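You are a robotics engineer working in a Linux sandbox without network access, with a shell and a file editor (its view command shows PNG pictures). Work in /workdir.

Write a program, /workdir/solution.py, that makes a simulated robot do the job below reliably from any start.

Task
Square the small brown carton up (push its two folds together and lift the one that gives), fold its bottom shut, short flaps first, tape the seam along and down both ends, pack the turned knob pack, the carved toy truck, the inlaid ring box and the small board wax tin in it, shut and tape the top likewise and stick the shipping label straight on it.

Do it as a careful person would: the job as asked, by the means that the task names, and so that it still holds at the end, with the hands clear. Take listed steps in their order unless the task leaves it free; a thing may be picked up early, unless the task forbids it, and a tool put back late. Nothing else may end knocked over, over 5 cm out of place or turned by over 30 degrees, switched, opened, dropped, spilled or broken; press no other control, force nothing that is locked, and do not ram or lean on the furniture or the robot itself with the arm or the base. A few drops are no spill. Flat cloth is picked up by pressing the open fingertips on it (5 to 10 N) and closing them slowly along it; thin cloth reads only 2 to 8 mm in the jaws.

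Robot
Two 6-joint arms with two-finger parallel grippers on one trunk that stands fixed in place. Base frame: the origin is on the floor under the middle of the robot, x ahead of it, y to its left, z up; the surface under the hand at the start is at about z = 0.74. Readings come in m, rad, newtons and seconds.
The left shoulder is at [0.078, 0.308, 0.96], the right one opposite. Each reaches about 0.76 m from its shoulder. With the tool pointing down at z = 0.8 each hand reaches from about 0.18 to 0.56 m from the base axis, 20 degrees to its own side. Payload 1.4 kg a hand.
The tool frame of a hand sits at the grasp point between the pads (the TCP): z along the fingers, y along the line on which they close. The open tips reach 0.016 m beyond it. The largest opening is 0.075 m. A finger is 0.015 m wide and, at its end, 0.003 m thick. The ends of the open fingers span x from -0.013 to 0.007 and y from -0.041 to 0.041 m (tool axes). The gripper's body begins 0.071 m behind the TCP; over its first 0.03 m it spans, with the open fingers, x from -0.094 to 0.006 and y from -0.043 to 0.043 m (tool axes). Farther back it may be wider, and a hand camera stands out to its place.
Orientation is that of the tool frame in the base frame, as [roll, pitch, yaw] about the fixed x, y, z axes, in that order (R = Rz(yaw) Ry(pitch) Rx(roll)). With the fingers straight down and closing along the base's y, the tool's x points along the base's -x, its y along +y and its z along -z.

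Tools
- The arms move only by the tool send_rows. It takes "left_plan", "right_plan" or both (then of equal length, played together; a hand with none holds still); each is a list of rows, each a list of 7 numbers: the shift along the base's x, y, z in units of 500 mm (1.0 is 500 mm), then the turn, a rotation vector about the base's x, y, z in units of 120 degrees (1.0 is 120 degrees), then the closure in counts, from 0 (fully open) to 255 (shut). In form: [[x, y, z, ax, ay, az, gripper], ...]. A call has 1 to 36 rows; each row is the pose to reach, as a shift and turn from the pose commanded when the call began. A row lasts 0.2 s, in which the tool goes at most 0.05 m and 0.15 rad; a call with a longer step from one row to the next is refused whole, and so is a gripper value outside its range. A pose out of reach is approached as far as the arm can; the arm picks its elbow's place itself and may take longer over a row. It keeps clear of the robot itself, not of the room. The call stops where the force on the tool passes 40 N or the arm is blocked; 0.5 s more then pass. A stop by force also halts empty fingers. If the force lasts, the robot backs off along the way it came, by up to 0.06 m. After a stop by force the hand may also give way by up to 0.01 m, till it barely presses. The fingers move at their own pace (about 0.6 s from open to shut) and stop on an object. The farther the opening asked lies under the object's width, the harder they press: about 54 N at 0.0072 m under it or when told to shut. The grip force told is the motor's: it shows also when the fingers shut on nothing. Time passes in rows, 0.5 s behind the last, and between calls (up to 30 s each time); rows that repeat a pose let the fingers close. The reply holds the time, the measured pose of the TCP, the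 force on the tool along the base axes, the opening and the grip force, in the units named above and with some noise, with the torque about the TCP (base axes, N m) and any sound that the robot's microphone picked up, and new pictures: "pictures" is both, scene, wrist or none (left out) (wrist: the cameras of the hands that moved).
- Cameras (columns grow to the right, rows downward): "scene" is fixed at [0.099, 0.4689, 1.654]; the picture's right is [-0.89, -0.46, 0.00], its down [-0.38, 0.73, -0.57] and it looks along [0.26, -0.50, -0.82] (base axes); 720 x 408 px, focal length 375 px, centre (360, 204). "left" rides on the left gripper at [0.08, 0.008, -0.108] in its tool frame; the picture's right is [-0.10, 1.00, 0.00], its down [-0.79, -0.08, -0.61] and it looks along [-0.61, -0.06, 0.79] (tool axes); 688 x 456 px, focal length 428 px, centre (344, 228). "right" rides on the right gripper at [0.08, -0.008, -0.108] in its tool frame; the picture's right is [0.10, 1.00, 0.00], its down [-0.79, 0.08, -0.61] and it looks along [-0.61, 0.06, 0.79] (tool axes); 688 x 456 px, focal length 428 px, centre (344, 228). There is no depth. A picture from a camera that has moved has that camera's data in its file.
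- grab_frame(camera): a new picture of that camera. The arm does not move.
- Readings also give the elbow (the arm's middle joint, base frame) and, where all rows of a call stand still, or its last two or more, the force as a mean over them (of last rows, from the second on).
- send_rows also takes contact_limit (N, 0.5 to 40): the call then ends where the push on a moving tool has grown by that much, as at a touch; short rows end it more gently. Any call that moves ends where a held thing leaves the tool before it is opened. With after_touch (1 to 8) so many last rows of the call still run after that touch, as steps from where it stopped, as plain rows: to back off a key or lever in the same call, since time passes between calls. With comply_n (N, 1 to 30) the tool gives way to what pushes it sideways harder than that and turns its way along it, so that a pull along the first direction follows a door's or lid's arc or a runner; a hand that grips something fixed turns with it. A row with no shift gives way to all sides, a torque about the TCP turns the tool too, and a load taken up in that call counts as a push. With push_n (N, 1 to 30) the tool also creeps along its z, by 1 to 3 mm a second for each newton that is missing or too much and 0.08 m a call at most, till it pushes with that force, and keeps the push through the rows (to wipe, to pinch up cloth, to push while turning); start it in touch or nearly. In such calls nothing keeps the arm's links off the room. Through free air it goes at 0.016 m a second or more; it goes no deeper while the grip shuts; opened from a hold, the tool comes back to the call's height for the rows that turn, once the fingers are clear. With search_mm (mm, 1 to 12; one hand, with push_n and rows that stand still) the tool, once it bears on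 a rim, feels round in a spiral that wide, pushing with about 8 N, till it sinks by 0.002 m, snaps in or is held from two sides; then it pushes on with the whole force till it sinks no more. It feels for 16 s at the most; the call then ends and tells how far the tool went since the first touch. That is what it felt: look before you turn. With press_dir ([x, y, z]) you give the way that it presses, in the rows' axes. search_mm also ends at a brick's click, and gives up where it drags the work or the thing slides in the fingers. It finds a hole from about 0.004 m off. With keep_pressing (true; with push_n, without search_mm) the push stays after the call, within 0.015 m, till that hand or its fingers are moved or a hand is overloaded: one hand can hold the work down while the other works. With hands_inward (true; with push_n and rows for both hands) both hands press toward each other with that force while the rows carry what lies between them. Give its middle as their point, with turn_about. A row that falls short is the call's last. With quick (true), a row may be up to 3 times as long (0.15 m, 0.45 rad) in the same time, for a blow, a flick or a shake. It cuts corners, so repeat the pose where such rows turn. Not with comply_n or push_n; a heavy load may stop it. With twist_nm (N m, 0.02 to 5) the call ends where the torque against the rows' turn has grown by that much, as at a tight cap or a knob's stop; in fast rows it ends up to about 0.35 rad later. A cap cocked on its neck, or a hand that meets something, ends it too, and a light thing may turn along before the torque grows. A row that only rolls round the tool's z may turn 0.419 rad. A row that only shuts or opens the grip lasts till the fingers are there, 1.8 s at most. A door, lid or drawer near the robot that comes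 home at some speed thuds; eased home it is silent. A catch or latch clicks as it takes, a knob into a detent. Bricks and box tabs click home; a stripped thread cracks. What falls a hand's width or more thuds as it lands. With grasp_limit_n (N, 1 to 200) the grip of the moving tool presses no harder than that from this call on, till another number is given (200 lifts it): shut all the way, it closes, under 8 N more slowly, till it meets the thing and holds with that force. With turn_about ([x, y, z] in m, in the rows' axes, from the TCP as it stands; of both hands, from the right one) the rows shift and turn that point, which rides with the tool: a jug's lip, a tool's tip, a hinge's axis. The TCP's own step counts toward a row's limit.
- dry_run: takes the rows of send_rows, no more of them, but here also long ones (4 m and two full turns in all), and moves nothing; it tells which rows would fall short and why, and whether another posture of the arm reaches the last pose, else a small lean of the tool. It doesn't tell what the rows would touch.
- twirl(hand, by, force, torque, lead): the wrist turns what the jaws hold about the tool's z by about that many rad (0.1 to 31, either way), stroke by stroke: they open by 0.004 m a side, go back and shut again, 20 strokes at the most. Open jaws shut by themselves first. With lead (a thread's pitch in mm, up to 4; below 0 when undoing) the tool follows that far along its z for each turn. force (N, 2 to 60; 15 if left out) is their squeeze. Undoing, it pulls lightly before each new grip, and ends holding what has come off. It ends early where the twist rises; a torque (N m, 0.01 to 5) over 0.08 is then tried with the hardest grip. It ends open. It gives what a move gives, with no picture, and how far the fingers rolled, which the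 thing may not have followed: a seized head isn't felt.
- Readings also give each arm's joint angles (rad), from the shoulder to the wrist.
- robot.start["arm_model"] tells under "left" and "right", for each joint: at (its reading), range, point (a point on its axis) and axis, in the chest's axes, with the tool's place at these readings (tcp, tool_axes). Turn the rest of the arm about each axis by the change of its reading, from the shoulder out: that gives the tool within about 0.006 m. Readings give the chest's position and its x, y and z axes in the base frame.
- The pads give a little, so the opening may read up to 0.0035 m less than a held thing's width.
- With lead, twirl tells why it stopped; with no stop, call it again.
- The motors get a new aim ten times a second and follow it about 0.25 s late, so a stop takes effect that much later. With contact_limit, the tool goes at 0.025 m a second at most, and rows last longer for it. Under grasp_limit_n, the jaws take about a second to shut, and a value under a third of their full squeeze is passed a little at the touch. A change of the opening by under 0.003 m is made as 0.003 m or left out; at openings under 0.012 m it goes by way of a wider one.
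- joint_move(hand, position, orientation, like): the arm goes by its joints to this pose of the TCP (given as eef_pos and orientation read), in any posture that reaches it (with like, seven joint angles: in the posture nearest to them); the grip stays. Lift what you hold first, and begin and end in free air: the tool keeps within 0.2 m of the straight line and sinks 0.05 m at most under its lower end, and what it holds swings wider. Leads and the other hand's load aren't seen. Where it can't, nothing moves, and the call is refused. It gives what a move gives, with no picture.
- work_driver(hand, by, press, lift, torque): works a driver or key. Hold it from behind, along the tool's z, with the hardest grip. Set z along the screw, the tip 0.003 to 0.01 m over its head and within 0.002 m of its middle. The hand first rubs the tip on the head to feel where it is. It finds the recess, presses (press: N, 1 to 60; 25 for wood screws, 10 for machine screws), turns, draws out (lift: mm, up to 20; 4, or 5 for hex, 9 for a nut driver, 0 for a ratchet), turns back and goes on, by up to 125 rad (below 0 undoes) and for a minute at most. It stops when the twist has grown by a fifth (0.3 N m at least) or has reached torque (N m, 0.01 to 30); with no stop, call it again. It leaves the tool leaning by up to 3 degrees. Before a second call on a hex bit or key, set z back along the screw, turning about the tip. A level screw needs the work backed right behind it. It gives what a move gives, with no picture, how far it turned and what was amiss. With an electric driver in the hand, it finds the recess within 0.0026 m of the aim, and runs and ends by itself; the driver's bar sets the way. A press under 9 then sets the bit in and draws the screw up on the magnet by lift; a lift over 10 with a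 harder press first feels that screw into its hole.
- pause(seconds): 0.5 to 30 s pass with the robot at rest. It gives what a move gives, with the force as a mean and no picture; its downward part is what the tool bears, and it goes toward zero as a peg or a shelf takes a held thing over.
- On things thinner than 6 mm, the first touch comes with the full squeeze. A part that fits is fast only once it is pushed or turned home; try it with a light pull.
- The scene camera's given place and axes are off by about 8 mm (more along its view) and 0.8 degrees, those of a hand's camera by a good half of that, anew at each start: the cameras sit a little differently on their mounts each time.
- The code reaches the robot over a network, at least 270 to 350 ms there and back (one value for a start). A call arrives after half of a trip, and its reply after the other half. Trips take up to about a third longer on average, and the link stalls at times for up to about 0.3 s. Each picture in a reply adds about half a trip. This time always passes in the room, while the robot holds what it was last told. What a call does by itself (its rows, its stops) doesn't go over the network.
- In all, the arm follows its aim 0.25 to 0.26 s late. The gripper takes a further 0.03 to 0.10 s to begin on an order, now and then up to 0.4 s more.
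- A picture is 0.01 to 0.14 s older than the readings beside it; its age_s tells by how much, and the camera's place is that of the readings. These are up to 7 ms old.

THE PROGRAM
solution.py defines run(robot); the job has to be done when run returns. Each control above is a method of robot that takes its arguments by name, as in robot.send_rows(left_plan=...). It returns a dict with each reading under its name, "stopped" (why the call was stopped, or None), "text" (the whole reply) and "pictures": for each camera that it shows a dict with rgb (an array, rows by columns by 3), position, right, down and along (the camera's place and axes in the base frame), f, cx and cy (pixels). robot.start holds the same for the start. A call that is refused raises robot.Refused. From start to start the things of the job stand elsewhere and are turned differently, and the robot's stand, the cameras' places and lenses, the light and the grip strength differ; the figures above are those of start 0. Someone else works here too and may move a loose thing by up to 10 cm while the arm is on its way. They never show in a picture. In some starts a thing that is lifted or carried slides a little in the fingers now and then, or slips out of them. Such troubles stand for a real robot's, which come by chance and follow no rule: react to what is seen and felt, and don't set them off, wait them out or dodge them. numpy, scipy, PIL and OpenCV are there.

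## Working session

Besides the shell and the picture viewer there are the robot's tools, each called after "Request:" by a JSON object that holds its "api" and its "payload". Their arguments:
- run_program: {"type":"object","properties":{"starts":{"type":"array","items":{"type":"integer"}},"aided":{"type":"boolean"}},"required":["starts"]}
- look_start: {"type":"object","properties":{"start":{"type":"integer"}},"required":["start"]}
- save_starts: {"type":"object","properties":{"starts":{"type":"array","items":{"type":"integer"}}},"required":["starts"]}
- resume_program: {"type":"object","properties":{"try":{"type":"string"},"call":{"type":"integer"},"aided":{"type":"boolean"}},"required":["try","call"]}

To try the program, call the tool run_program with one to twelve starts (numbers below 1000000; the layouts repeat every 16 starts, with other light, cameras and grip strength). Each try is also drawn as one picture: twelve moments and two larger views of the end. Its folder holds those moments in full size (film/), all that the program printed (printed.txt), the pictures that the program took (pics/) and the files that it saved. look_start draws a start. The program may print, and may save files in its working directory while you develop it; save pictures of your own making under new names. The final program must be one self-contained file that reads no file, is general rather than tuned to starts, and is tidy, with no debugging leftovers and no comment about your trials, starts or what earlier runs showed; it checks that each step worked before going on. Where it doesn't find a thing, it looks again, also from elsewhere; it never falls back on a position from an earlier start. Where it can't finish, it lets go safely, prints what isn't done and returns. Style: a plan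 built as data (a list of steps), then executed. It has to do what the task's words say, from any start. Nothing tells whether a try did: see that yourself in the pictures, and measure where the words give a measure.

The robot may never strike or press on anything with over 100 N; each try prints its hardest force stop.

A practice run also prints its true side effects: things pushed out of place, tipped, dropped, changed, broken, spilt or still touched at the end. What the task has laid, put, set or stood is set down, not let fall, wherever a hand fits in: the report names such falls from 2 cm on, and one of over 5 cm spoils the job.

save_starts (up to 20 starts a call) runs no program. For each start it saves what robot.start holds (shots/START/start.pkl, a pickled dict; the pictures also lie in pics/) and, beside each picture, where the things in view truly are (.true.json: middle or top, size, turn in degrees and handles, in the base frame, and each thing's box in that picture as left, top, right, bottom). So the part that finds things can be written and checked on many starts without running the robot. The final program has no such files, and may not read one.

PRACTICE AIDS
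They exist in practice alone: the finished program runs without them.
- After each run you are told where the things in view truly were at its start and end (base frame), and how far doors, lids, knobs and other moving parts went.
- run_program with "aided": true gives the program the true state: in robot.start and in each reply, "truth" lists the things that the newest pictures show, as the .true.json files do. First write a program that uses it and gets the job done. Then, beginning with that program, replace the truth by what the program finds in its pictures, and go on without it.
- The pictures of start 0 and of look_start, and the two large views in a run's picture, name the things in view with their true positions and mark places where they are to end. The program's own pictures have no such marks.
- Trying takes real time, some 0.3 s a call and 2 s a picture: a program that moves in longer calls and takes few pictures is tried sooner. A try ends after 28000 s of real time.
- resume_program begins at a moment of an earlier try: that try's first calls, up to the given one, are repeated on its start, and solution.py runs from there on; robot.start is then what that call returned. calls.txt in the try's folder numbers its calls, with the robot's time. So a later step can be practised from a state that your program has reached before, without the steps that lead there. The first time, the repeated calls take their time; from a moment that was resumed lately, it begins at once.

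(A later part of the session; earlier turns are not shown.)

```bash
cd /workdir && cat fin/a_kin.py fin/b_bot.py
```

```text
"""Squares up a flat carton, shuts and tapes its bottom, packs it, shuts and tapes its top and labels it.

The work is listed in PLAN at the end of the file. Lengths are metres in the base frame. Places on a
thing are millimetres in that thing's Frame, and angles that are written out are degrees.
"""
import contextlib
import copy
import itertools
import math

import cv2
import numpy as np
from numpy.linalg import norm
from scipy.optimize import least_squares
from scipy.spatial.transform import Rotation

rad, deg = math.radians, math.degrees


class Trouble(Exception):
    """A step cannot go on."""


# ---------------------------------------------------------------- geometry

def V(*a): return np.array(a, float)
def unit(v): return np.asarray(v, float) / norm(v)
def rotv(v): return cv2.Rodrigues(np.asarray(v, float))[0]
def logR(R): return Rotation.from_matrix(R).as_rotvec()
def sin(a): return math.sin(rad(a))
def cos(a): return math.cos(rad(a))
def heading(v): return deg(math.atan2(v[1], v[0]))
def wrap(a, period=360): return (a + period / 2) % period - period / 2
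def Rx(a): c, s = cos(a), sin(a); return np.array([[1, 0, 0], [0, c, -s], [0, s, c]])
def Ry(a): c, s = cos(a), sin(a); return np.array([[c, 0, s], [0, 1, 0], [-s, 0, c]])
def Rz(a): c, s = cos(a), sin(a); return np.array([[c, -s, 0], [s, c, 0], [0, 0, 1]])


TABLE = 0.74
ZERO, UP, LEVEL = V(0, 0, 0), V(0, 0, 1), np.eye(3)
DOWN = np.diag(V(-1, 1, -1))
SIGNS = np.array(list(itertools.product((-1, 1), repeat=3)), float)
BALL = np.array([unit(v) for v in itertools.product((-1, 0, 1), repeat=3) if any(v)])


class Frame:
    """A place and a turn. Called with millimetres along its axes, it gives that point in the base frame."""

    def __init__(self, origin, R): self.origin, self.R = V(*origin), R
    def __call__(self, x=0, y=0, z=0): return self.origin + self.R @ V(x, y, z) / 1000
    def along(self, x=0, y=0, z=0): return self.R @ V(x, y, z)
    def local(self, p): return (p - self.origin) @ self.R * 1000
    def box(self, middle, size, turn=LEVEL): return self(*middle), self.R @ turn, V(*size) / 2000
    def spot(self): return V(*self.origin[:2], heading(self.R[:, 0]))


def on_table(x, y, yaw=0): return Frame((x, y, TABLE), Rz(yaw))
def shifted(spot, x=0, y=0, turn=0): return V(*on_table(*spot)(x, y)[:2], spot[2] + turn)


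def corners(boxes):
    """The eight corners of each box. A box is its middle, its axes and its half sizes."""
    return np.array([c + (SIGNS * h) @ A.T for c, A, h in boxes])


def outside(X, half):
    """The signed distance of points from a box about the origin."""
    d = np.abs(X) - half
    return np.sqrt((np.maximum(d, 0) ** 2).sum(-1)) + np.minimum(d.max(-1), 0)


def distance(X, boxes):
    """How far each point stays from the nearest of the boxes."""
    if not boxes: return np.ones(len(X))
    c, A, h = map(np.array, zip(*boxes))
    return outside((X - c[:, None]) @ A, h[:, None]).min(0)


def skin(boxes, gap=0.025):
    """Points along the edges of boxes."""
    return np.vstack([np.linspace(C[i], C[j], int(norm(C[i] - C[j]) / gap) + 2) for C in corners(boxes) for i, j in EDGES])


EDGES = [(i, j) for i in range(8) for j in range(i) if bin(i ^ j).count('1') == 1]

# ---------------------------------------------------------------- the arms

HANDS = ('left', 'right')
SIDE = {'left': 1, 'right': -1}
OTHER = {'left': 'right', 'right': 'left'}
Q_LOW = V(-2.583, -1.536, 0.035, -1.536, 0.035, -2.059)
Q_HIGH = V(3.019, 2.059, 3.054, 1.536, 3.107, 2.059)
UPPER, FORE, FORE_UP, WRIST = 0.264, math.hypot(0.245, 0.06), math.atan2(0.06, 0.245), 0.074
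WRIST_TO_TCP = V(0.044, 0, 0.1663)
TIP = V(-0.002, 0, 0.016)                       # the end of the shut fingers, in the tool frame
FULL_SQUEEZE = 200
STIFF = V(65, 65, 65, 12, 10, 10)               # N m per rad by which a joint trails its aim
DRAG = V(4.5, 10, 8.5, 7.5, 6, 7) / 1000        # rad by which friction holds a joint back
SHELF = (V(-0.1, 0, 0.8335), LEVEL, V(0.265, 0.42, 0.0115))
MAST = (V(-0.3, 0, 0.8), LEVEL, V(0.268, 0.074, 0.45))
HULL = np.array([(x, side * y, z, r) for x, y, z, r in (      # the hand as the robot sees it when it keeps clear of itself
    (-40, 0, -115, 25), (-112, 0, -128, 17), (-78, 47, -45, 13), (-8, 49, -37, 12), (-47, 71, -100, 10), (88, 0, -109, 16),
    (44, 0, -133, 9), (-49, 27, -5, 9), (3, 29, 13, 8)) for side in {1, -1 if y else 1}]) / 1000


def shoulder(hand): return V(0.06, 0.3 * SIDE[hand], 0.96)
def to_limits(q): return np.minimum(q - Q_LOW, Q_HIGH - q)


def tool(az=0, tilt=0, roll=0):
    """The tool leaning by tilt from straight down so that it points towards az, then rolled."""
    return Rz(az) @ Ry(-tilt) @ DOWN @ Rz(roll)


def chain(hand, q):
    """The tool's place and turn, and a point on each joint's axis with that axis."""
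    s, base = SIDE[hand], shoulder(hand)
    Z = Rz(-s * deg(q[0])); start = base + Z[:, 0] * 0.02
    elbow = start + Z @ V(math.sin(q[1]), 0, math.cos(q[1])) * UPPER
    a = q[1] + q[2] - math.pi / 2
    wrist = elbow + Z @ V(math.cos(a - FORE_UP), 0, -math.sin(a - FORE_UP)) * FORE
    A = Z @ Ry(deg(a + q[3]) - 90); B = A @ Rx(s * (deg(q[4]) - 90)); R = B @ Rz(s * deg(q[5])) @ DOWN
    ball = wrist - A[:, 2] * WRIST
    return (ball + R @ WRIST_TO_TCP, R, np.array([base, start, elbow, wrist, ball, ball]),
            np.array([V(0, 0, -s), Z[:, 1], Z[:, 1], Z[:, 1], s * A[:, 0], s * B[:, 2]]))


def fk(hand, q): return chain(hand, q)[:2]


def jacobian(hand, q, pt=ZERO):
    """How the tool point pt moves with each joint."""
    p, R, points, axes = chain(hand, q)
    return np.cross(axes, p + R @ pt - points).T


def ik(hand, p, R):
    """Joint angles, and the margin in rad to the nearest limit (negative: out of reach)."""
    s = SIDE[hand]; w = p - R @ WRIST_TO_TCP - shoulder(hand)
    yaw = math.atan2(w[1], w[0]); M = Rz(-deg(yaw)) @ R @ DOWN
    swing = -math.asin(max(-1, min(1, M[1, 2]))); pitch = math.atan2(M[0, 2], M[2, 2])
    x = math.hypot(w[0], w[1]) - 0.02 + WRIST * math.sin(pitch); z = w[2] + WRIST * math.cos(pitch)
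    d = math.hypot(x, z)
    bend = math.acos(max(-1, min(1, (d * d - UPPER ** 2 - FORE ** 2) / (2 * UPPER * FORE))))
    lift = math.atan2(x, z) - math.atan2(FORE * math.sin(bend), UPPER + FORE * math.cos(bend))
    q = V(-s * yaw, lift, bend + FORE_UP, pitch - lift - bend - FORE_UP + math.pi, s * swing + math.pi / 2,
          s * math.atan2(M[1, 0], M[1, 1]))
    return q, min(to_limits(q).min(), (UPPER + FORE - d - 0.01) * 6)


def links(hand, q):
    """The arm without its hand as balls: their middles and radii. The last is the motor that juts out of the wrist."""
    _, _, P, axes = chain(hand, q)
    middles = [P[2], 0.55 * P[2] + 0.45 * P[3], 0.22 * P[2] + 0.78 * P[3], P[3], P[4], P[4] + SIDE[hand] * axes[4] * 0.07]
    return np.array(middles), V(0.04, 0.05, 0.04, 0.045, 0.036, 0.038)


def balls(hand, q):
    """Arm and hand as the balls that the robot keeps clear of itself."""
    (p, R), (X, r) = fk(hand, q), links(hand, q)
    return np.vstack([X[:5], p + HULL[:, :3] @ R.T]), np.r_[r[:5], HULL[:, 3]]


def arm_room(hand, q, boxes):
    """How far each of an arm's links stays from the boxes."""
    X, r = links(hand, q)
    return distance(X, boxes) - r


def leeway(hand, X, r):
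    """How far an arm's balls stay from the robot's own body, beyond the gap that the robot keeps."""
    post = outside(X - shoulder(hand) + UP * 0.08, UP * 0.08) - 0.057
    return (np.minimum(distance(X, [SHELF, MAST]), post) - r).min() - 0.011


def apart(X, r, Y, s):
    """How far two arms' balls stay from each other, beyond the gap that the robot keeps."""
    return (norm(X[:, None] - Y, axis=2) - r[:, None] - s).min() - 0.016


def finger_points(gap, side, backs=(0, 10, 20, 32, 44, 56, 70, 87)):
    """Points on the skin of one finger, these mm behind its end, in the tool frame."""
    P = []
    for back in backs:
        flare = min(3 + 0.18 * min(back, 20) + 0.65 * max(back - 20, 0), 30)
        for x in np.linspace(-max(9, 8 + back * 0.98), 6, 2 + back // 20):
            P += [(x, side * (gap * 500 + y), 16 - back) for y in (0, flare)]
    return np.array(P) / 1000


PALM = np.array([(x, y, z) for z in (-71, -101) for x in np.linspace(-94, 6, 6) for y in (-43, -22, 0, 22, 43)]
                + [(-44 + 31 * cos(a), 31 * sin(a), z) for z in (-120, -145, -170) for a in range(0, 360, 45)]
                + [(x, 0, -128 + x / 8) for x in (0, 20, 40, 60)]
                + [(80 + x, y, -108 + z) for x in (-18, 18) for y in (-22, 22) for z in (-22, 8)]) / 1000
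FINGER, FINGER_SIDE = np.vstack([finger_points(0, -1), finger_points(0, 1)]), np.repeat((-1, 1), len(finger_points(0, 1)))


def hand_points(gap):
    """Points on the skin of a hand, in the tool frame."""
    return np.vstack([FINGER + np.outer(FINGER_SIDE, V(0, gap / 2, 0)), PALM])


def counts(gap):
    """The closure that gives this opening, in mm."""
    return int(round(np.interp(gap, (0, 16.6, 27, 40, 45.6, 51, 61, 75), (255, 200, 160, 120, 100, 80, 50, 0))))

# ---------------------------------------------------------------- moving

class Way:
    """A waypoint: the tool point pt at p, the tool turned to R, the fingers gap mm open, exerting the force F at pt.

    None keeps what is. With joints, the way there is straight in joint angles rather than in space.
    """

    def __init__(self, p=None, R=None, gap=None, F=ZERO, pt=TIP, joints=False):
        self.p, self.R, self.gap, self.F, self.pt, self.joints = p, R, gap, V(*F), pt, joints

    def but(self, **changes):
        other = copy.copy(self); vars(other).update(changes)
        return other

    def back(self, mm, up=0):
        """The same, drawn back along the tool and raised, without force."""
        return self.but(p=self.p + (UP * up - self.R[:, 2] * mm) / 1000, F=ZERO)

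    def solve(self, hand): return ik(hand, self.p - self.R @ self.pt, self.R)


def joint_way(hand, q, gap=None): return Way(*fk(hand, q), gap, pt=ZERO, joints=True)


class Arm:
    """One arm: where it is meant to be, and the aim that puts it there in spite of soft joints and friction."""
    adrift = False                      # whether the robot's command may differ from the one last sent

    def __init__(self, hand, reply):
        self.hand = hand
        self.offset = np.zeros(6)       # true joint angles less the readings
        self.take(reply); self.reset(); self.release()
        self.opening = 75 if self.gap > 70 else 0

    def take(self, reply):
        self.read = V(*reply[self.hand + '_eef_pos']), Rotation.from_euler('xyz', reply[self.hand + '_orientation']).as_matrix()
        self.q_read = ik(self.hand, *self.read)[0]
        self.gap = reply[self.hand + '_finger_gap'] * 1000

    def reset(self):
        self.sent, self.q = self.read, self.q_read + self.offset
        self.slip, self.trim, self.push = np.zeros((3, 6))

    def release(self):
        self.load = None                # where a held weight acts, in the tool frame, and that weight
        self.held = np.zeros((0, 3))    # points on a held thing, in the tool frame

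    def holds(self): return self.load is not None and self.gap > 10

    def pose(self, pt=TIP):
        p, R = fk(self.hand, self.q_read + self.offset)
        return p + R @ pt, R

    def goal(self, pt=TIP):
        p, R = fk(self.hand, self.q)
        return Way(p + R @ pt, R, pt=pt)

    def give(self, q, pt, F): return jacobian(self.hand, q, pt).T @ F / STIFF

    def exerts(self, pt=TIP):
        """The force that the hand exerts at pt, from how far the joints trail their aim."""
        q = self.q_read + self.offset
        trail = ik(self.hand, *self.sent)[0] - self.q_read - self.slip * DRAG
        if self.load: trail -= self.give(q, self.load[0], UP * self.load[1])
        return np.linalg.lstsq(jacobian(self.hand, q, pt).T / (STIFF * DRAG)[:, None], trail / DRAG, rcond=None)[0]

    def solve(self, p, R, pt):
        q = ik(self.hand, p - R @ pt, R)[0]
        if norm(fk(self.hand, q)[0] + R @ pt - p) > 1e-4 or to_limits(q - self.offset).min() < -0.03:
            raise Trouble(f'the {self.hand} arm cannot reach {np.round(p, 3)}')
        return q

    def ends(self, way):
        now = self.goal(way.pt)
        return now.p, now.R, now.p if way.p is None else way.p, now.R if way.R is None else way.R

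    def count(self, way, step, turn):
        p0, R0, p1, R1 = self.ends(way)
        joints = abs(self.solve(p1, R1, way.pt) - self.q).max()
        return math.ceil(max(norm(p1 - p0) * 1000 / step, norm(logR(R1 @ R0.T)) / turn, joints / turn, 1) - 1e-6)

    def rows(self, way, n):
        p0, R0, p1, R1 = self.ends(way); turn = logR(R1 @ R0.T)
        q0, q1 = self.q, self.solve(p1, R1, way.pt)
        push0, push1 = self.push, self.give(q1, way.pt, way.F)
        if way.gap is not None: self.opening = way.gap
        rows = []
        for k in np.arange(1, n + 1) / n:
            q = q0 + (q1 - q0) * k if way.joints else self.solve(p0 + (p1 - p0) * k, rotv(turn * k) @ R0, way.pt)
            self.slip = np.clip(self.slip + (q - self.q) / 0.003, -1, 1)
            self.trim = self.trim * np.exp(-abs(q - self.q) / 0.015)
            self.q, self.push = q, push0 + (push1 - push0) * k
            aim = q - self.offset + self.slip * DRAG + self.push + self.trim
            if self.load: aim += self.give(q, self.load[0], UP * self.load[1])
            rows.append((*fk(self.hand, np.clip(aim, Q_LOW + 0.008, Q_HIGH - 0.008)), counts(self.opening)))
        return rows


def clearance(hand, q, points, boxes):
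    """How far an arm, with these points in its tool frame, stays from the table and the boxes."""
    p, R = fk(hand, q); P = p + points @ R.T
    return min(P[:, 2].min() - TABLE, distance(P, boxes).min(), arm_room(hand, q, boxes).min())


class Bot:
    """Both arms, and the calls that move them."""

    def __init__(self, robot):
        self.robot, self.reply = robot, robot.start
        self.arms = {hand: Arm(hand, robot.start) for hand in HANDS}
        self.left, self.right = self.arms.values()
        self.rng, self.heard = np.random.default_rng(0), ''
        self.near, self.sides = 0.35, (-0.6, 0.3)       # the table's near edge (x), and its right and left edges (y)

    def call(self, name, **args):
        self.reply = getattr(self.robot, name)(**args)
        if 'left_eef_pos' in self.reply:
            for arm in self.arms.values(): arm.take(self.reply)
        self.heard += ''.join(line for line in self.reply.get('text', '').splitlines() if line.startswith('heard'))
        if self.reply.get('stopped'):
            for hand, arm in self.arms.items():
                arm.reset(); arm.adrift = False
                if f'({hand} hand): the held thing left' in self.reply['stopped']: arm.release()
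        return self.reply

    def realign(self):
        """Rows are relative, so an arm whose rows have fallen short is told its pose anew."""
        for arm in filter(lambda arm: arm.adrift, self.arms.values()):
            with contextlib.suppress(self.robot.Refused):
                self.call('joint_move', hand=arm.hand, position=arm.sent[0].tolist(), like=list(self.reply[arm.hand + '_joint angles']),
                          orientation=Rotation.from_matrix(arm.sent[1]).as_euler('xyz').tolist())
                arm.adrift = False

    def own_room(self, hand):
        """A function of an arm's posture: how far the robot reckons it to be from its body and from the other arm."""
        other = balls(OTHER[hand], ik(OTHER[hand], *self.arms[OTHER[hand]].sent)[0])

        def room(q):
            X, r = balls(hand, q - self.arms[hand].offset)
            return min(leeway(hand, X, r), apart(X, r, *other))
        return room

    def move(self, ways, step=30, turn=0.12, hold=0, **options):
        """Plays each hand's waypoints together, in rows of step mm. False where the robot stopped them."""
        ways = {self.arms[h]: w if isinstance(w, list) else [w] for h, w in ways.items()}
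        rows, before = {a: [] for a in ways}, {a: dict(vars(a)) for a in ways}
        try:
            for k in range(max(map(len, ways.values()))):
                now = {a: w[k] for a, w in ways.items() if k < len(w)}
                n = max(a.count(w, step, turn) for a, w in now.items())
                for a in ways: rows[a] += a.rows(now[a], n) if a in now else rows[a][-1:] * n
        except Trouble:
            for a in ways: vars(a).update(before[a])
            raise
        short = [{a: (*a.sent, 0) for a in ways}]
        for row in zip(*rows.values()):
            pairs = {a: (p0, R0, p - p0, logR(R @ R0.T), grip) for (a, (p0, R0, _)), (p, R, grip) in zip(short[-1].items(), row)}
            n = math.ceil(max(max(norm(d) / 0.048, norm(t) / 0.145, 0.001) for _, _, d, t, _ in pairs.values()))
            short += [{a: (p + d * j / n, rotv(t * j / n) @ R, grip) for a, (p, R, d, t, grip) in pairs.items()} for j in range(1, n + 1)]
        short = short[1:] + short[-1:] * hold
        for k in range(0, len(short), 36):
            part = short[k:k + 36]
            plans = {a.hand + '_plan': [[*map(float, (p - a.sent[0]) / 0.5), *map(float, logR(R @ a.sent[1].T) / rad(120)), grip]
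                                        for p, R, grip in (row[a] for row in part)] for a in ways}
            self.call('send_rows', **plans, **options)
            if self.reply['stopped']: return False
            if 'out of reach' in self.reply['text']:
                for a in ways: a.reset(); a.adrift = True
                self.realign()
                return False
            for a in ways: a.sent = part[-1][a][:2]
        return True

    def play(self, ways, **options):
        """Like move, where the work cannot go on after a stop."""
        if not self.move(ways, **options) and self.reply['stopped']: raise Trouble(self.reply['stopped'].split(';')[0])

    def settle(self, *hands, within=1.5, tries=2):
        """Takes out what is left between goal and readings, in free air."""
        for _ in range(tries):
            off = [a for a in map(self.arms.get, hands) if norm(a.pose()[0] - a.goal().p) > within / 1000]
            if not off: return
            for a in off:
                miss = a.q - a.q_read - a.offset
                miss *= abs(miss) > 0.002
                slip = np.where(miss == 0, a.slip, np.sign(miss))
                a.trim, a.slip = a.trim + miss * (0.5 + 0.5 * (slip * a.slip > 0.5)), slip
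            self.move({a.hand: Way() for a in off}, hold=1)

    def route(self, hand, goal, gap, boxes, wanted):
        """Joint postures that lead a hand to the posture goal, clear of the boxes and of the other arm.

        What the hand holds stays over the table.
        """
        arm, own_room = self.arms[hand], self.own_room(hand)
        points = np.vstack([hand_points(gap / 1000), hand_points(arm.gap / 1000)[:len(FINGER)], arm.held])
        ends = [(fk(hand, q), V(clearance(hand, q, points, boxes) - 0.004, own_room(q) - 0.002)) for q in (arm.q, goal)]

        def free(q):
            p = fk(hand, q)[0]
            need = np.min([(wanted, wanted - 0.015)] + [have + 0.15 * norm(p - p0) for (p0, _), have in ends], 0)
            over_table = not arm.load or p[0] > min(self.near + 0.06, *(p0[0] - 0.01 for (p0, _), _ in ends))
            return over_table and own_room(q) > need[1] and clearance(hand, q, points, boxes) > need[0]

        def open_between(a, b): return all(map(free, np.linspace(a, b, int(abs(b - a).max() / 0.045) + 3)[1:-1]))

        def shortened(path):
            k = next(k for k in range(len(path) - 1, 0, -1) if k == 1 or open_between(path[0], path[k]))
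            return [path[k]] + (shortened(path[k:]) if k + 1 < len(path) else [])

        def guesses(k):
            """Postures about k from the ends of the way, or that far above it."""
            (p, R), _ = ends[self.rng.integers(2)]
            q, margin = ik(hand, p + (UP - R[:, 2] * self.rng.uniform() + self.rng.normal(size=3) * 0.5) * k, rotv(self.rng.normal(size=3) * k * 2) @ R)
            yield arm.q + (goal - arm.q) * np.clip(self.rng.uniform(-0.3, 1.3), 0, 1) + V(0, -2.2, self.rng.uniform(-1, 1), 0, 0, 0) * k
            if margin > 0.08: yield from (q, q + (goal - arm.q) * self.rng.uniform(-0.6, 0.6) * (self.rng.random(6) < 0.5))

        if open_between(arm.q, goal): return [goal]
        trees = [[arm.q]], [[goal]]     # the free paths from each end
        for spread in np.linspace(0.02, 0.3, 300):
            for q in guesses(spread * self.rng.uniform(0.3, 1.5)):
                if to_limits(q - arm.offset).min() < 0.06 or not free(q): continue
                reached = []
                for paths in trees:
                    nearest = sorted(paths, key=lambda path: norm((path[-1] - q) * V(1, 1, 1, 0.6, 0.6, 0.4)))[:2]
                    path = next((path for path in nearest if open_between(path[-1], q)), None)
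                    if path: paths.append(path + [q]); reached.append(path)
                if len(reached) == 2: return shortened(reached[0] + [q] + reached[1][::-1])
        raise Trouble(f'the {hand} hand finds no free way')

    def travel(self, hand, way, boxes, turn=0.13):
        """Takes a hand through free air to a waypoint, or as near to it as the robot lets it."""
        arm = self.arms[hand]; gap = arm.opening if way.gap is None else way.gap
        options = {} if arm.load else {'grasp_limit_n': FULL_SQUEEZE}
        for wanted in (0.025, 0.04, 0.055):
            path = self.route(hand, arm.solve(way.p, way.R, way.pt), gap, boxes, wanted)
            if self.move({hand: [joint_way(hand, q, gap) for q in path]}, step=45, turn=turn, hold=1, **options): return self.realign()
            if self.reply['stopped']: break
            if norm(arm.pose(way.pt)[0] - way.p) < 0.015: return
        raise Trouble(f'the {hand} hand was stopped on its way')
```

```bash
cd /workdir && cat fin/c_things.py fin/d_see.py
```

```text
# ---------------------------------------------------------------- the things

BOARD, FLAP = 3.5, 75.5                 # the card's thickness and a flap's length, mm
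LENGTH, WIDTH, HEIGHT = 220, 150, 101   # the carton inside, mm
GOODS = {'knob pack': (80, 48, 36), 'toy truck': (92, 44, 38), 'ring box': (52, 52, 38), 'wax tin': (56, 56, 30)}
LABEL, LABEL_HEIGHT, LEAFLET_LEAN = (76, 114, 0.2), 75, 35
ROLL, ROLLER = V(40, 8, 29), V(151, -52, 29)    # the tape roll's and the roller's middles in the gun's frame
GUN_GRIP = Frame((-0.055, -0.018, 0.025), tool(180, -12))       # the tool's place on the gun while it tapes


def panels(frame, skew, upper, lower):
    """The carton's twelve panels as boxes, about the middle of its walls: x along the seam, z along the tube.

    Walls and flaps go round from the long wall at -y; a flap is 0 degrees open and 90 shut.
    """
    slant = V(cos(skew), sin(skew), 0) * WIDTH / 2; long = V(LENGTH / 2, 0, 0)
    folds = [-long - slant, long - slant, long + slant, -long + slant]; boxes = []
    for k in range(4):
        a, b = folds[k], folds[(k + 1) % 4]
        width = norm(b - a); u = (b - a) / width; inward = V(-u[1], u[0], 0)
        half = HEIGHT / 2 - BOARD * (k % 2)
        boxes.append(frame.box((a + b - inward * BOARD) / 2, (width, BOARD, 2 * half), np.c_[u, inward, UP]))
        for end, angle in ((1, upper[k]), (-1, lower[k])):
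            out, under = UP * end * cos(angle) + inward * sin(angle), inward * cos(angle) - UP * end * sin(angle)
            boxes.append(frame.box((a + b + out * FLAP - under * BOARD) / 2 + UP * end * half,
                                   (width - 2 * BOARD, BOARD, FLAP), np.c_[u, under, out]))
    return boxes


def backed(panel, mm):
    """A panel's box made thicker by mm on its inner face, or on its outer face where mm is negative."""
    middle, axes, half = panel
    return middle + axes[:, 1] * mm / 2000, axes, half + V(0, abs(mm) / 2000, 0)


class Carton:
    """The carton's state. Its frame lies on the table: under the lower long wall's middle while the carton
    lies (the upper end then points along -y), and under the carton's middle while it stands."""

    def __init__(self, spot, lying=True, skew=2, upper=(0, 0, 0, 0), lower=(0, 0, 0, 0)):
        self.spot, self.lying, self.skew, self.upper, self.lower = V(*spot), lying, skew, V(*upper), V(*lower)

    def but(self, **changes): return Carton(**{**vars(self), **changes})

    @property
    def frame(self): return on_table(*self.spot)

    @property
    def rim(self):
        """The height of the long flaps' upper hinges while it stands, mm."""
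        return HEIGHT + (BOARD if self.lower.min() > 45 else FLAP)

    @property
    def middle(self):
        at = self.frame
        if self.lying: return Frame(at(WIDTH / 2 * cos(self.skew), 0, BOARD + WIDTH / 2 * sin(self.skew)), at.R @ Rx(90))
        return Frame(at(0, 0, self.rim - HEIGHT / 2), at.R)

    def boxes(self): return panels(self.middle, self.skew, self.upper, self.lower)
    def with_flaps(self, flaps, angle): return self.but(upper=np.where(np.isin(range(4), flaps), angle, self.upper))

    def variants(self):
        """The states in which one upper flap, or a pair, stands quite otherwise."""
        for pair, angles in (((1, 3), (5, 45, 84)), ((0, 2), (5, 50, 90))):
            for flaps, angle in itertools.product((pair, *pair), angles):
                if abs(self.upper[np.ravel(flaps)] - angle).min() > 25: yield self.with_flaps(flaps, angle)


def block(size, middle): return V(*middle) + SIGNS * size / 2
def disc(r, z, x=0, y=0): return np.array([(x + r * cos(a), y + r * sin(a), z) for a in range(0, 360, 15)])
def gun_boxes(at): return [at.box(ROLL, (100, 100, 58)), at.box((-85, -18, 27), (140, 30, 34)), at.box((125, -35, 29), (80, 60, 58))]


GUN_SKIN = np.vstack([disc(r, z, *c[:2])[::k] for r, c, k in ((55, ROLL, 2), (12, ROLLER, 4)) for z in (0, 58)] + [block((140, 24, 34), (-85, -18, 27))])


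def shape(name, spot):
    """A thing's boxes where it stands at spot (x, y and yaw)."""
    at = on_table(*spot)
    if name == 'gun': return gun_boxes(at)
    if name == 'feeder': return [at.box((0, 26, 37.5), (120, 118, 75)), at.box((0, 0, LABEL_HEIGHT), LABEL)]
    if name == 'leaflet': return [at.box((110, 0, 124), (30, 520, 330), Ry(LEAFLET_LEAN))]
    return [at.box((0, 0, GOODS[name][2] / 2), GOODS[name])]

# ---------------------------------------------------------------- seeing

HUES = {    # range of hue in degrees, and range of colour strength
    'card': (50, 74, 0.2, 0.6), 'tan': (50, 88, 0.17, 0.62), 'brown': (18, 48, 0.24, 1.2), 'red': (-14, 18, 0.4, 3),
    'green': (120, 178, 0.18, 3), 'blue': (200, 265, 0.25, 3)}


def whiteness(rgb):
    """The colour of the table in a picture: that of its bluest part."""
    pixels = rgb[::3, ::3].reshape(-1, 3).astype(float)
    bright = pixels[(pixels[:, 2] >= np.percentile(pixels[:, 2], 85)) & (pixels.max(1) < 250)]
    white = np.median(bright if len(bright) else pixels, 0) + 2
    return white / white.max()


def grown(mask, pixels): return cv2.dilate(mask.astype('uint8'), np.ones((2 * pixels + 1,) * 2, 'uint8')) > 0


class View:
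    """A picture, with the place of its camera and the arms as they were read."""

    def __init__(self, camera, picture, arms):
        self.camera, self.rgb, self.f = camera, picture['rgb'], picture['f']
        self.centre = V(picture['cx'] - 0.5, picture['cy'] - 0.5)
        u, _, vt = np.linalg.svd(np.array([picture['right'], picture['down'], picture['along']]).T)
        self.told = self.p, self.R = V(*picture['position']), u @ vt
        self.arms = {hand: (arm.q_read, arm.gap / 1000) for hand, arm in arms.items()}

    def place(self, mount, offsets):
        """Corrects the camera's place by the error of its mount and by the arms' joint offsets."""
        p, R = self.told; R = R @ rotv(mount[3:]); p = p + R @ mount[:3]
        self.offsets = offsets
        if self.camera in HANDS:
            q = self.arms[self.camera][0]
            (p0, R0), (p1, R1) = fk(self.camera, q), fk(self.camera, q + offsets[self.camera])
            p, R = p1 + R1 @ R0.T @ (p - p0), R1 @ R0.T @ R
        self.p, self.R = p, R

    def develop(self, white):
        """Works out brightness, hue and colour strength against the table's colour, and what the robot hides."""
        rgb = (cv2.GaussianBlur(self.rgb.astype('float32'), (0, 0), 0.7) + 2) / white.astype('float32')
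        self.hidden = self.robot_mask()
        rgb /= np.percentile(rgb.max(2)[~self.hidden], 88)
        red, green, blue = np.moveaxis(rgb + 0.01, 2, 0)
        a, b = np.log(red / green), np.log(green / blue)
        self.light, self.strength, self.hue = rgb.max(2), np.hypot(a, b), (np.degrees(np.arctan2(b, a)) + 60) % 360 - 60
        self.brown = np.clip((red - blue) / (red + green + blue + 0.05) / 0.16, 0, 1)

    def px(self, X):
        v = (np.asarray(X) - self.p) @ self.R
        return v[..., :2] / np.maximum(v[..., 2:], 0.01) * self.f + self.centre

    def ray(self, uv):
        uv = (np.asarray(uv, float) - self.centre) / self.f
        return np.concatenate([uv, np.ones_like(uv[..., :1])], -1) @ self.R.T

    def on_level(self, uv, z):
        d = self.ray(uv)
        return self.p + d * ((z - self.p[2]) / np.minimum(d[..., 2:], -0.01))

    def cover(self, *clouds):
        """The pixels within the outlines of clouds of points."""
        mask = np.zeros(self.rgb.shape[:2], 'uint8')
        for X in clouds:
            X = X[(X - self.p) @ self.R[:, 2] > 0.02]
            if len(X) > 2: cv2.fillConvexPoly(mask, cv2.convexHull(np.clip(self.px(X), -2e4, 2e4).astype('int32')), 1)
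        return mask > 0

    def robot_mask(self):
        clouds, own = [skin([SHELF], 0.05), skin([(V(-0.06, 0, 1.3), LEVEL, V(0.04, 0.04, 0.45))], 0.05)], []
        for hand, (q, gap) in self.arms.items():
            p, R, P, _ = chain(hand, q + self.offsets[hand])
            fingers = [p + finger_points(gap, side) @ R.T for side in (-1, 1)]
            if hand == self.camera:
                own = fingers
                continue
            motor = links(hand, q + self.offsets[hand])[0][-1]
            limbs = [(P[0] - UP * 0.11, P[1], 0.05), (P[1], P[2], 0.045), (P[2], P[3], 0.05), (P[3], P[4], 0.045), (P[4], motor, 0.04)]
            clouds += [np.vstack([c + BALL * r for c in np.linspace(a, b, 4)]) for a, b, r in limbs]
            clouds += [p + part @ R.T for part in (PALM[:84], PALM[84:88], PALM[88:])] + fingers
        mask = grown(self.cover(*clouds), 4) | grown(self.cover(*own), 12)
        mask[380:] |= bool(own)
        return mask

    def colour(self, name):
        low, high, weak, strong = HUES[name]
        return (self.hue > low) & (self.hue < high) & (self.strength > weak) & (self.strength < strong) & (self.light > 0.06)

    def sample(self, field, uv, outside=np.nan):
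        uv = uv.astype('float32')
        return cv2.remap(field.astype('float32'), uv[..., 0], uv[..., 1], cv2.INTER_LINEAR, borderValue=outside)

    def card(self):
        """How brown each pixel is; unknown where the robot or a coloured thing is seen."""
        other = (self.strength > 0.25) & (self.light > 0.15) & ((self.hue < 40) | (self.hue > 110) | (self.strength > 0.75))
        return np.where(self.hidden | other, np.nan, self.brown).astype('float32')


def ray_hits(origin, rays, boxes):
    """Whether each ray meets one of the boxes."""
    hit = np.zeros(len(rays), bool)
    for c, A, h in boxes:
        start, d = (origin - c) @ A, rays @ A + 1e-12
        a, b = (-h - start) / d, (h - start) / d
        enter = np.minimum(a, b).max(1)
        hit |= (enter < np.maximum(a, b).min(1)) & (enter > 0)
    return hit


def on_edges(C, marks):
    """The points that marks (box, corner, corner, share of the way) stand for among the corners C."""
    box, i, j = marks[:, :3].astype(int).T
    return C[box, i] * (1 - marks[:, 3:]) + C[box, j] * marks[:, 3:]


def outline(view, boxes, gap=0.008):
    """Marks on the boxes' common outline in a view, and the outward normals there."""
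    C = corners(boxes)
    marks = np.array([(b, i, j, (k + 0.5) / n) for b in range(len(C)) for i, j in EDGES
                      for n in [int(norm(C[b, i] - C[b, j]) / gap)] for k in range(n)])
    X = on_edges(C, marks); uv = view.px(X)
    d = view.px(on_edges(C, marks + V(0, 0, 0, 0.01))) - uv
    n = d[:, ::-1] * V(1, -1) / (norm(d, axis=1)[:, None] + 1e-9)
    a, b, far_a, far_b = (ray_hits(view.p, view.ray(uv + n * k), boxes) for k in (0.15, -0.15, 4, -4))
    good = (a != b) & (far_a == a) & (far_b == b) & ((X - view.p) @ view.R[:, 2] > 0.03)
    n[a] *= -1
    return marks[good], n[good]


def seek(view, field, uv, n, reach, width=3):
    """How far along n the field steps down from 1 to 0, whether it does, and whether it is known there."""
    k = np.arange(-reach - width, reach + width + 1); m = 2 * reach + 1
    profile = view.sample(field, uv[:, None] + n[:, None] * k[:, None])
    drop = sum(profile[:, width - j:width - j + m] - profile[:, width + j:width + j + m] for j in range(1, width + 1)) / width
    known = np.isfinite(drop[:, reach]); drop = np.nan_to_num(drop, nan=-1)
    i = np.argmax(drop - 0.3 * np.abs(k[width:-width]) / reach, 1).clip(1, m - 2)
    a, b, c = (drop[np.arange(len(uv)), i + j] for j in (-1, 0, 1))
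    return i - reach + np.clip(0.5 * (c - a) / np.maximum(2 * b - a - c, 1e-3), -1, 1), (b > 0.45) & (np.minimum(a, c) > 0), known


def softened(misses):
    """Misses made smaller the larger they are, so that a few wild ones do not lead a fit."""
    return np.sign(misses) * np.sqrt(np.log1p(np.square(misses)))


def fit_outline(views, build, x, spread, reaches, more=lambda x: [], field=View.card, likely=None):
    """Fits x so that the boxes build(x) lie on the outline of a field of the views, x staying within about spread
    of where it is likely.

    Gives x, and the share of the visible outline that then fits.
    """
    start, fields = x if likely is None else likely, [field(v) for v in views]
    for reach in reaches:
        boxes = build(x); C = corners(boxes); found = []; seen = fitting = 0
        for view, values in zip(views, fields):
            marks, n = outline(view, boxes)
            if not len(marks): continue
            uv = view.px(on_edges(C, marks))
            mm = view.f / norm(view.p - C.mean((0, 1))) / 1000
            d, good, known = seek(view, values, uv, n, max(3, int(reach * mm)))
            found.append((view, marks[good], n[good], (uv + n * d[:, None])[good]))
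            seen += known.sum(); fitting += (good & (abs(d) < max(2, 3 * mm))).sum()

        def misses(x):
            C = corners(build(x))
            pixels = np.concatenate([((v.px(on_edges(C, m)) - uv) * n).sum(1) for v, m, n, uv in found] + [more(x)])
            return np.r_[0.4 * softened(pixels / max(1, reach / 8)), (x - start) / spread]

        fit = least_squares(misses, x, max_nfev=6, x_scale=spread)
        x = fit.x
    build(x)
    return x, fitting / max(seen, 1)


GRID = np.stack(np.meshgrid(np.arange(0.05, 0.85, 0.004), np.arange(-0.8, 0.5, 0.004), [TABLE], indexing='ij'), -1)[:, :, 0]


def laid_on(view, field, X):
    """A field of a view at the points X; nan where those are not seen."""
    return np.where((X - view.p) @ view.R[:, 2] > 0.05, view.sample(np.where(view.hidden, np.nan, field), view.px(X)), np.nan)


def votes(views, field, X=GRID):
    """The mean of a field, less a half, over the views that see the points X."""
    laid = np.array([laid_on(v, field(v), X) for v in views])
    return (np.nansum(laid - 0.5, 0) / np.maximum(np.isfinite(laid).sum(0), 1)).astype('float32')


def best_match(values, pattern, yaws):
    """The score and the spot at which pattern(x, y), in mm, matches values on GRID best."""
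    u, v = np.meshgrid(*[np.arange(-62, 63) * 4.0] * 2, indexing='ij'); best = (-np.inf,)
    for yaw in yaws:
        kernel = pattern(np.stack([u * cos(yaw) + v * sin(yaw), v * cos(yaw) - u * sin(yaw)], -1)).astype('float32')
        score = cv2.filter2D(values, -1, kernel, borderType=cv2.BORDER_CONSTANT)
        best = max(best, (score.max(), score.argmax(), yaw))
    return best[0], V(*GRID.reshape(-1, 3)[best[1], :2], best[2])


def flat_carton(views):
    """The rough spot of the flat carton: the rectangle with the most card in it and the least about it."""
    def pattern(X): return 2 * (outside(X, V(185, 126)) < 0) - 1 * (outside(X, V(185, 126)) < 24)
    score, spot = best_match(votes(views, lambda v: v.colour('card') & (v.light > 0.4)), pattern, range(-150, 30, 3))
    return shifted(spot, -75) if score > 800 else None


def fingertips(views):
    """Where a hand camera sees its open fingers' ends: pairs of tool point and pixel."""
    view, found = views[0], []
    dark = np.median([v.light for v in views], 0); p, R = fk(view.camera, view.arms[view.camera][0] + view.offsets[view.camera])
    for side in (-1, 1):
        end = V(0.007, side * 0.0393, 0.016); x, y = view.px(p + R @ end).astype(int) - 45
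        window = dark[y:y + 100, x:x + 90]
        labels = cv2.connectedComponents((window < 0.5 * np.median(window[:10]) + 0.06).astype('uint8'))[1]
        rows, columns = np.nonzero((labels == np.bincount(labels[-1], labels[-1] > 0).argmax()) & (labels > 0))
        if len(rows) and rows.min() > 0: found.append((end, V(x + columns[rows < rows.min() + 4].mean(), y + rows.min() - 0.5)))
    return found


class Eyes:
    """The three cameras: the errors of their mounts, and the table's colour in each."""

    def __init__(self, bot):
        self.bot, self.white = bot, {}
        self.mounts = {camera: np.zeros(6) for camera in (*HANDS, 'scene')}

    def place(self, view):
        view.place(self.mounts[view.camera], {hand: arm.offset for hand, arm in self.bot.arms.items()})

    def refresh(self, view):
        self.place(view); view.develop(self.white.get(view.camera, whiteness(view.rgb)))
        return view

    def look(self, camera):
        return self.refresh(View(camera, self.bot.call('grab_frame', camera=camera)['pictures'][camera], self.bot.arms))

    def calibrate(self, views, spot, reaches, landmarks=()):
        """Finds joint offsets and camera mounts from views of the flat carton and of landmarks (spot and patches).

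        Gives the carton, and the share of its outline that fits.
        """
        for camera in self.mounts:
            self.white[camera] = np.median([whiteness(v.rgb) for v in views if v.camera == camera], 0)
        for view in views: self.refresh(view)
        own = {hand: [v for v in views if v.camera == hand] for hand in HANDS}
        tips = [(own[hand][0], *pair) for hand in HANDS for pair in fingertips(own[hand])]

        def build(x):
            for k, camera in enumerate(self.mounts): self.mounts[camera] = x[3 + 6 * k:9 + 6 * k]
            self.bot.left.offset, self.bot.right.offset = x[21:27], x[27:33]
            for view in views: self.place(view)
            return Carton(x[:3]).boxes()

        def more(x):
            poses = [fk(v.camera, v.arms[v.camera][0] + v.offsets[v.camera]) for v, _, _ in tips]
            misses = [np.repeat(v.px(p + R @ end) - uv, 8) / 2 for (v, end, uv), (p, R) in zip(tips, poses)]
            misses += [p.misses(at) / p.mm for at, (_, seen) in zip(x[33:].reshape(-1, 3), landmarks) for p in seen]
            return np.concatenate([[], *misses])

        mount, loose = V(3, 3, 5, 7, 7, 7) / 1000, V(0.03, 0.03, 4)
        spread = np.r_[loose, mount, mount, mount * 2.5, [0.02, 0.02, 0.02, 0.04, 0.04, 0.04] * 2, np.tile(loose, len(landmarks))]
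        spots = np.ravel([at for at, _ in landmarks])
        x = np.r_[spot, *self.mounts.values(), self.bot.left.offset, self.bot.right.offset, spots]
        x, share = fit_outline(views, build, x, spread, reaches, more, likely=np.r_[spot, np.zeros(30), spots])
        for view in views: self.refresh(view)
        for arm in self.bot.arms.values(): arm.q = arm.q_read + arm.offset
        return Carton(x[:3]), share
```

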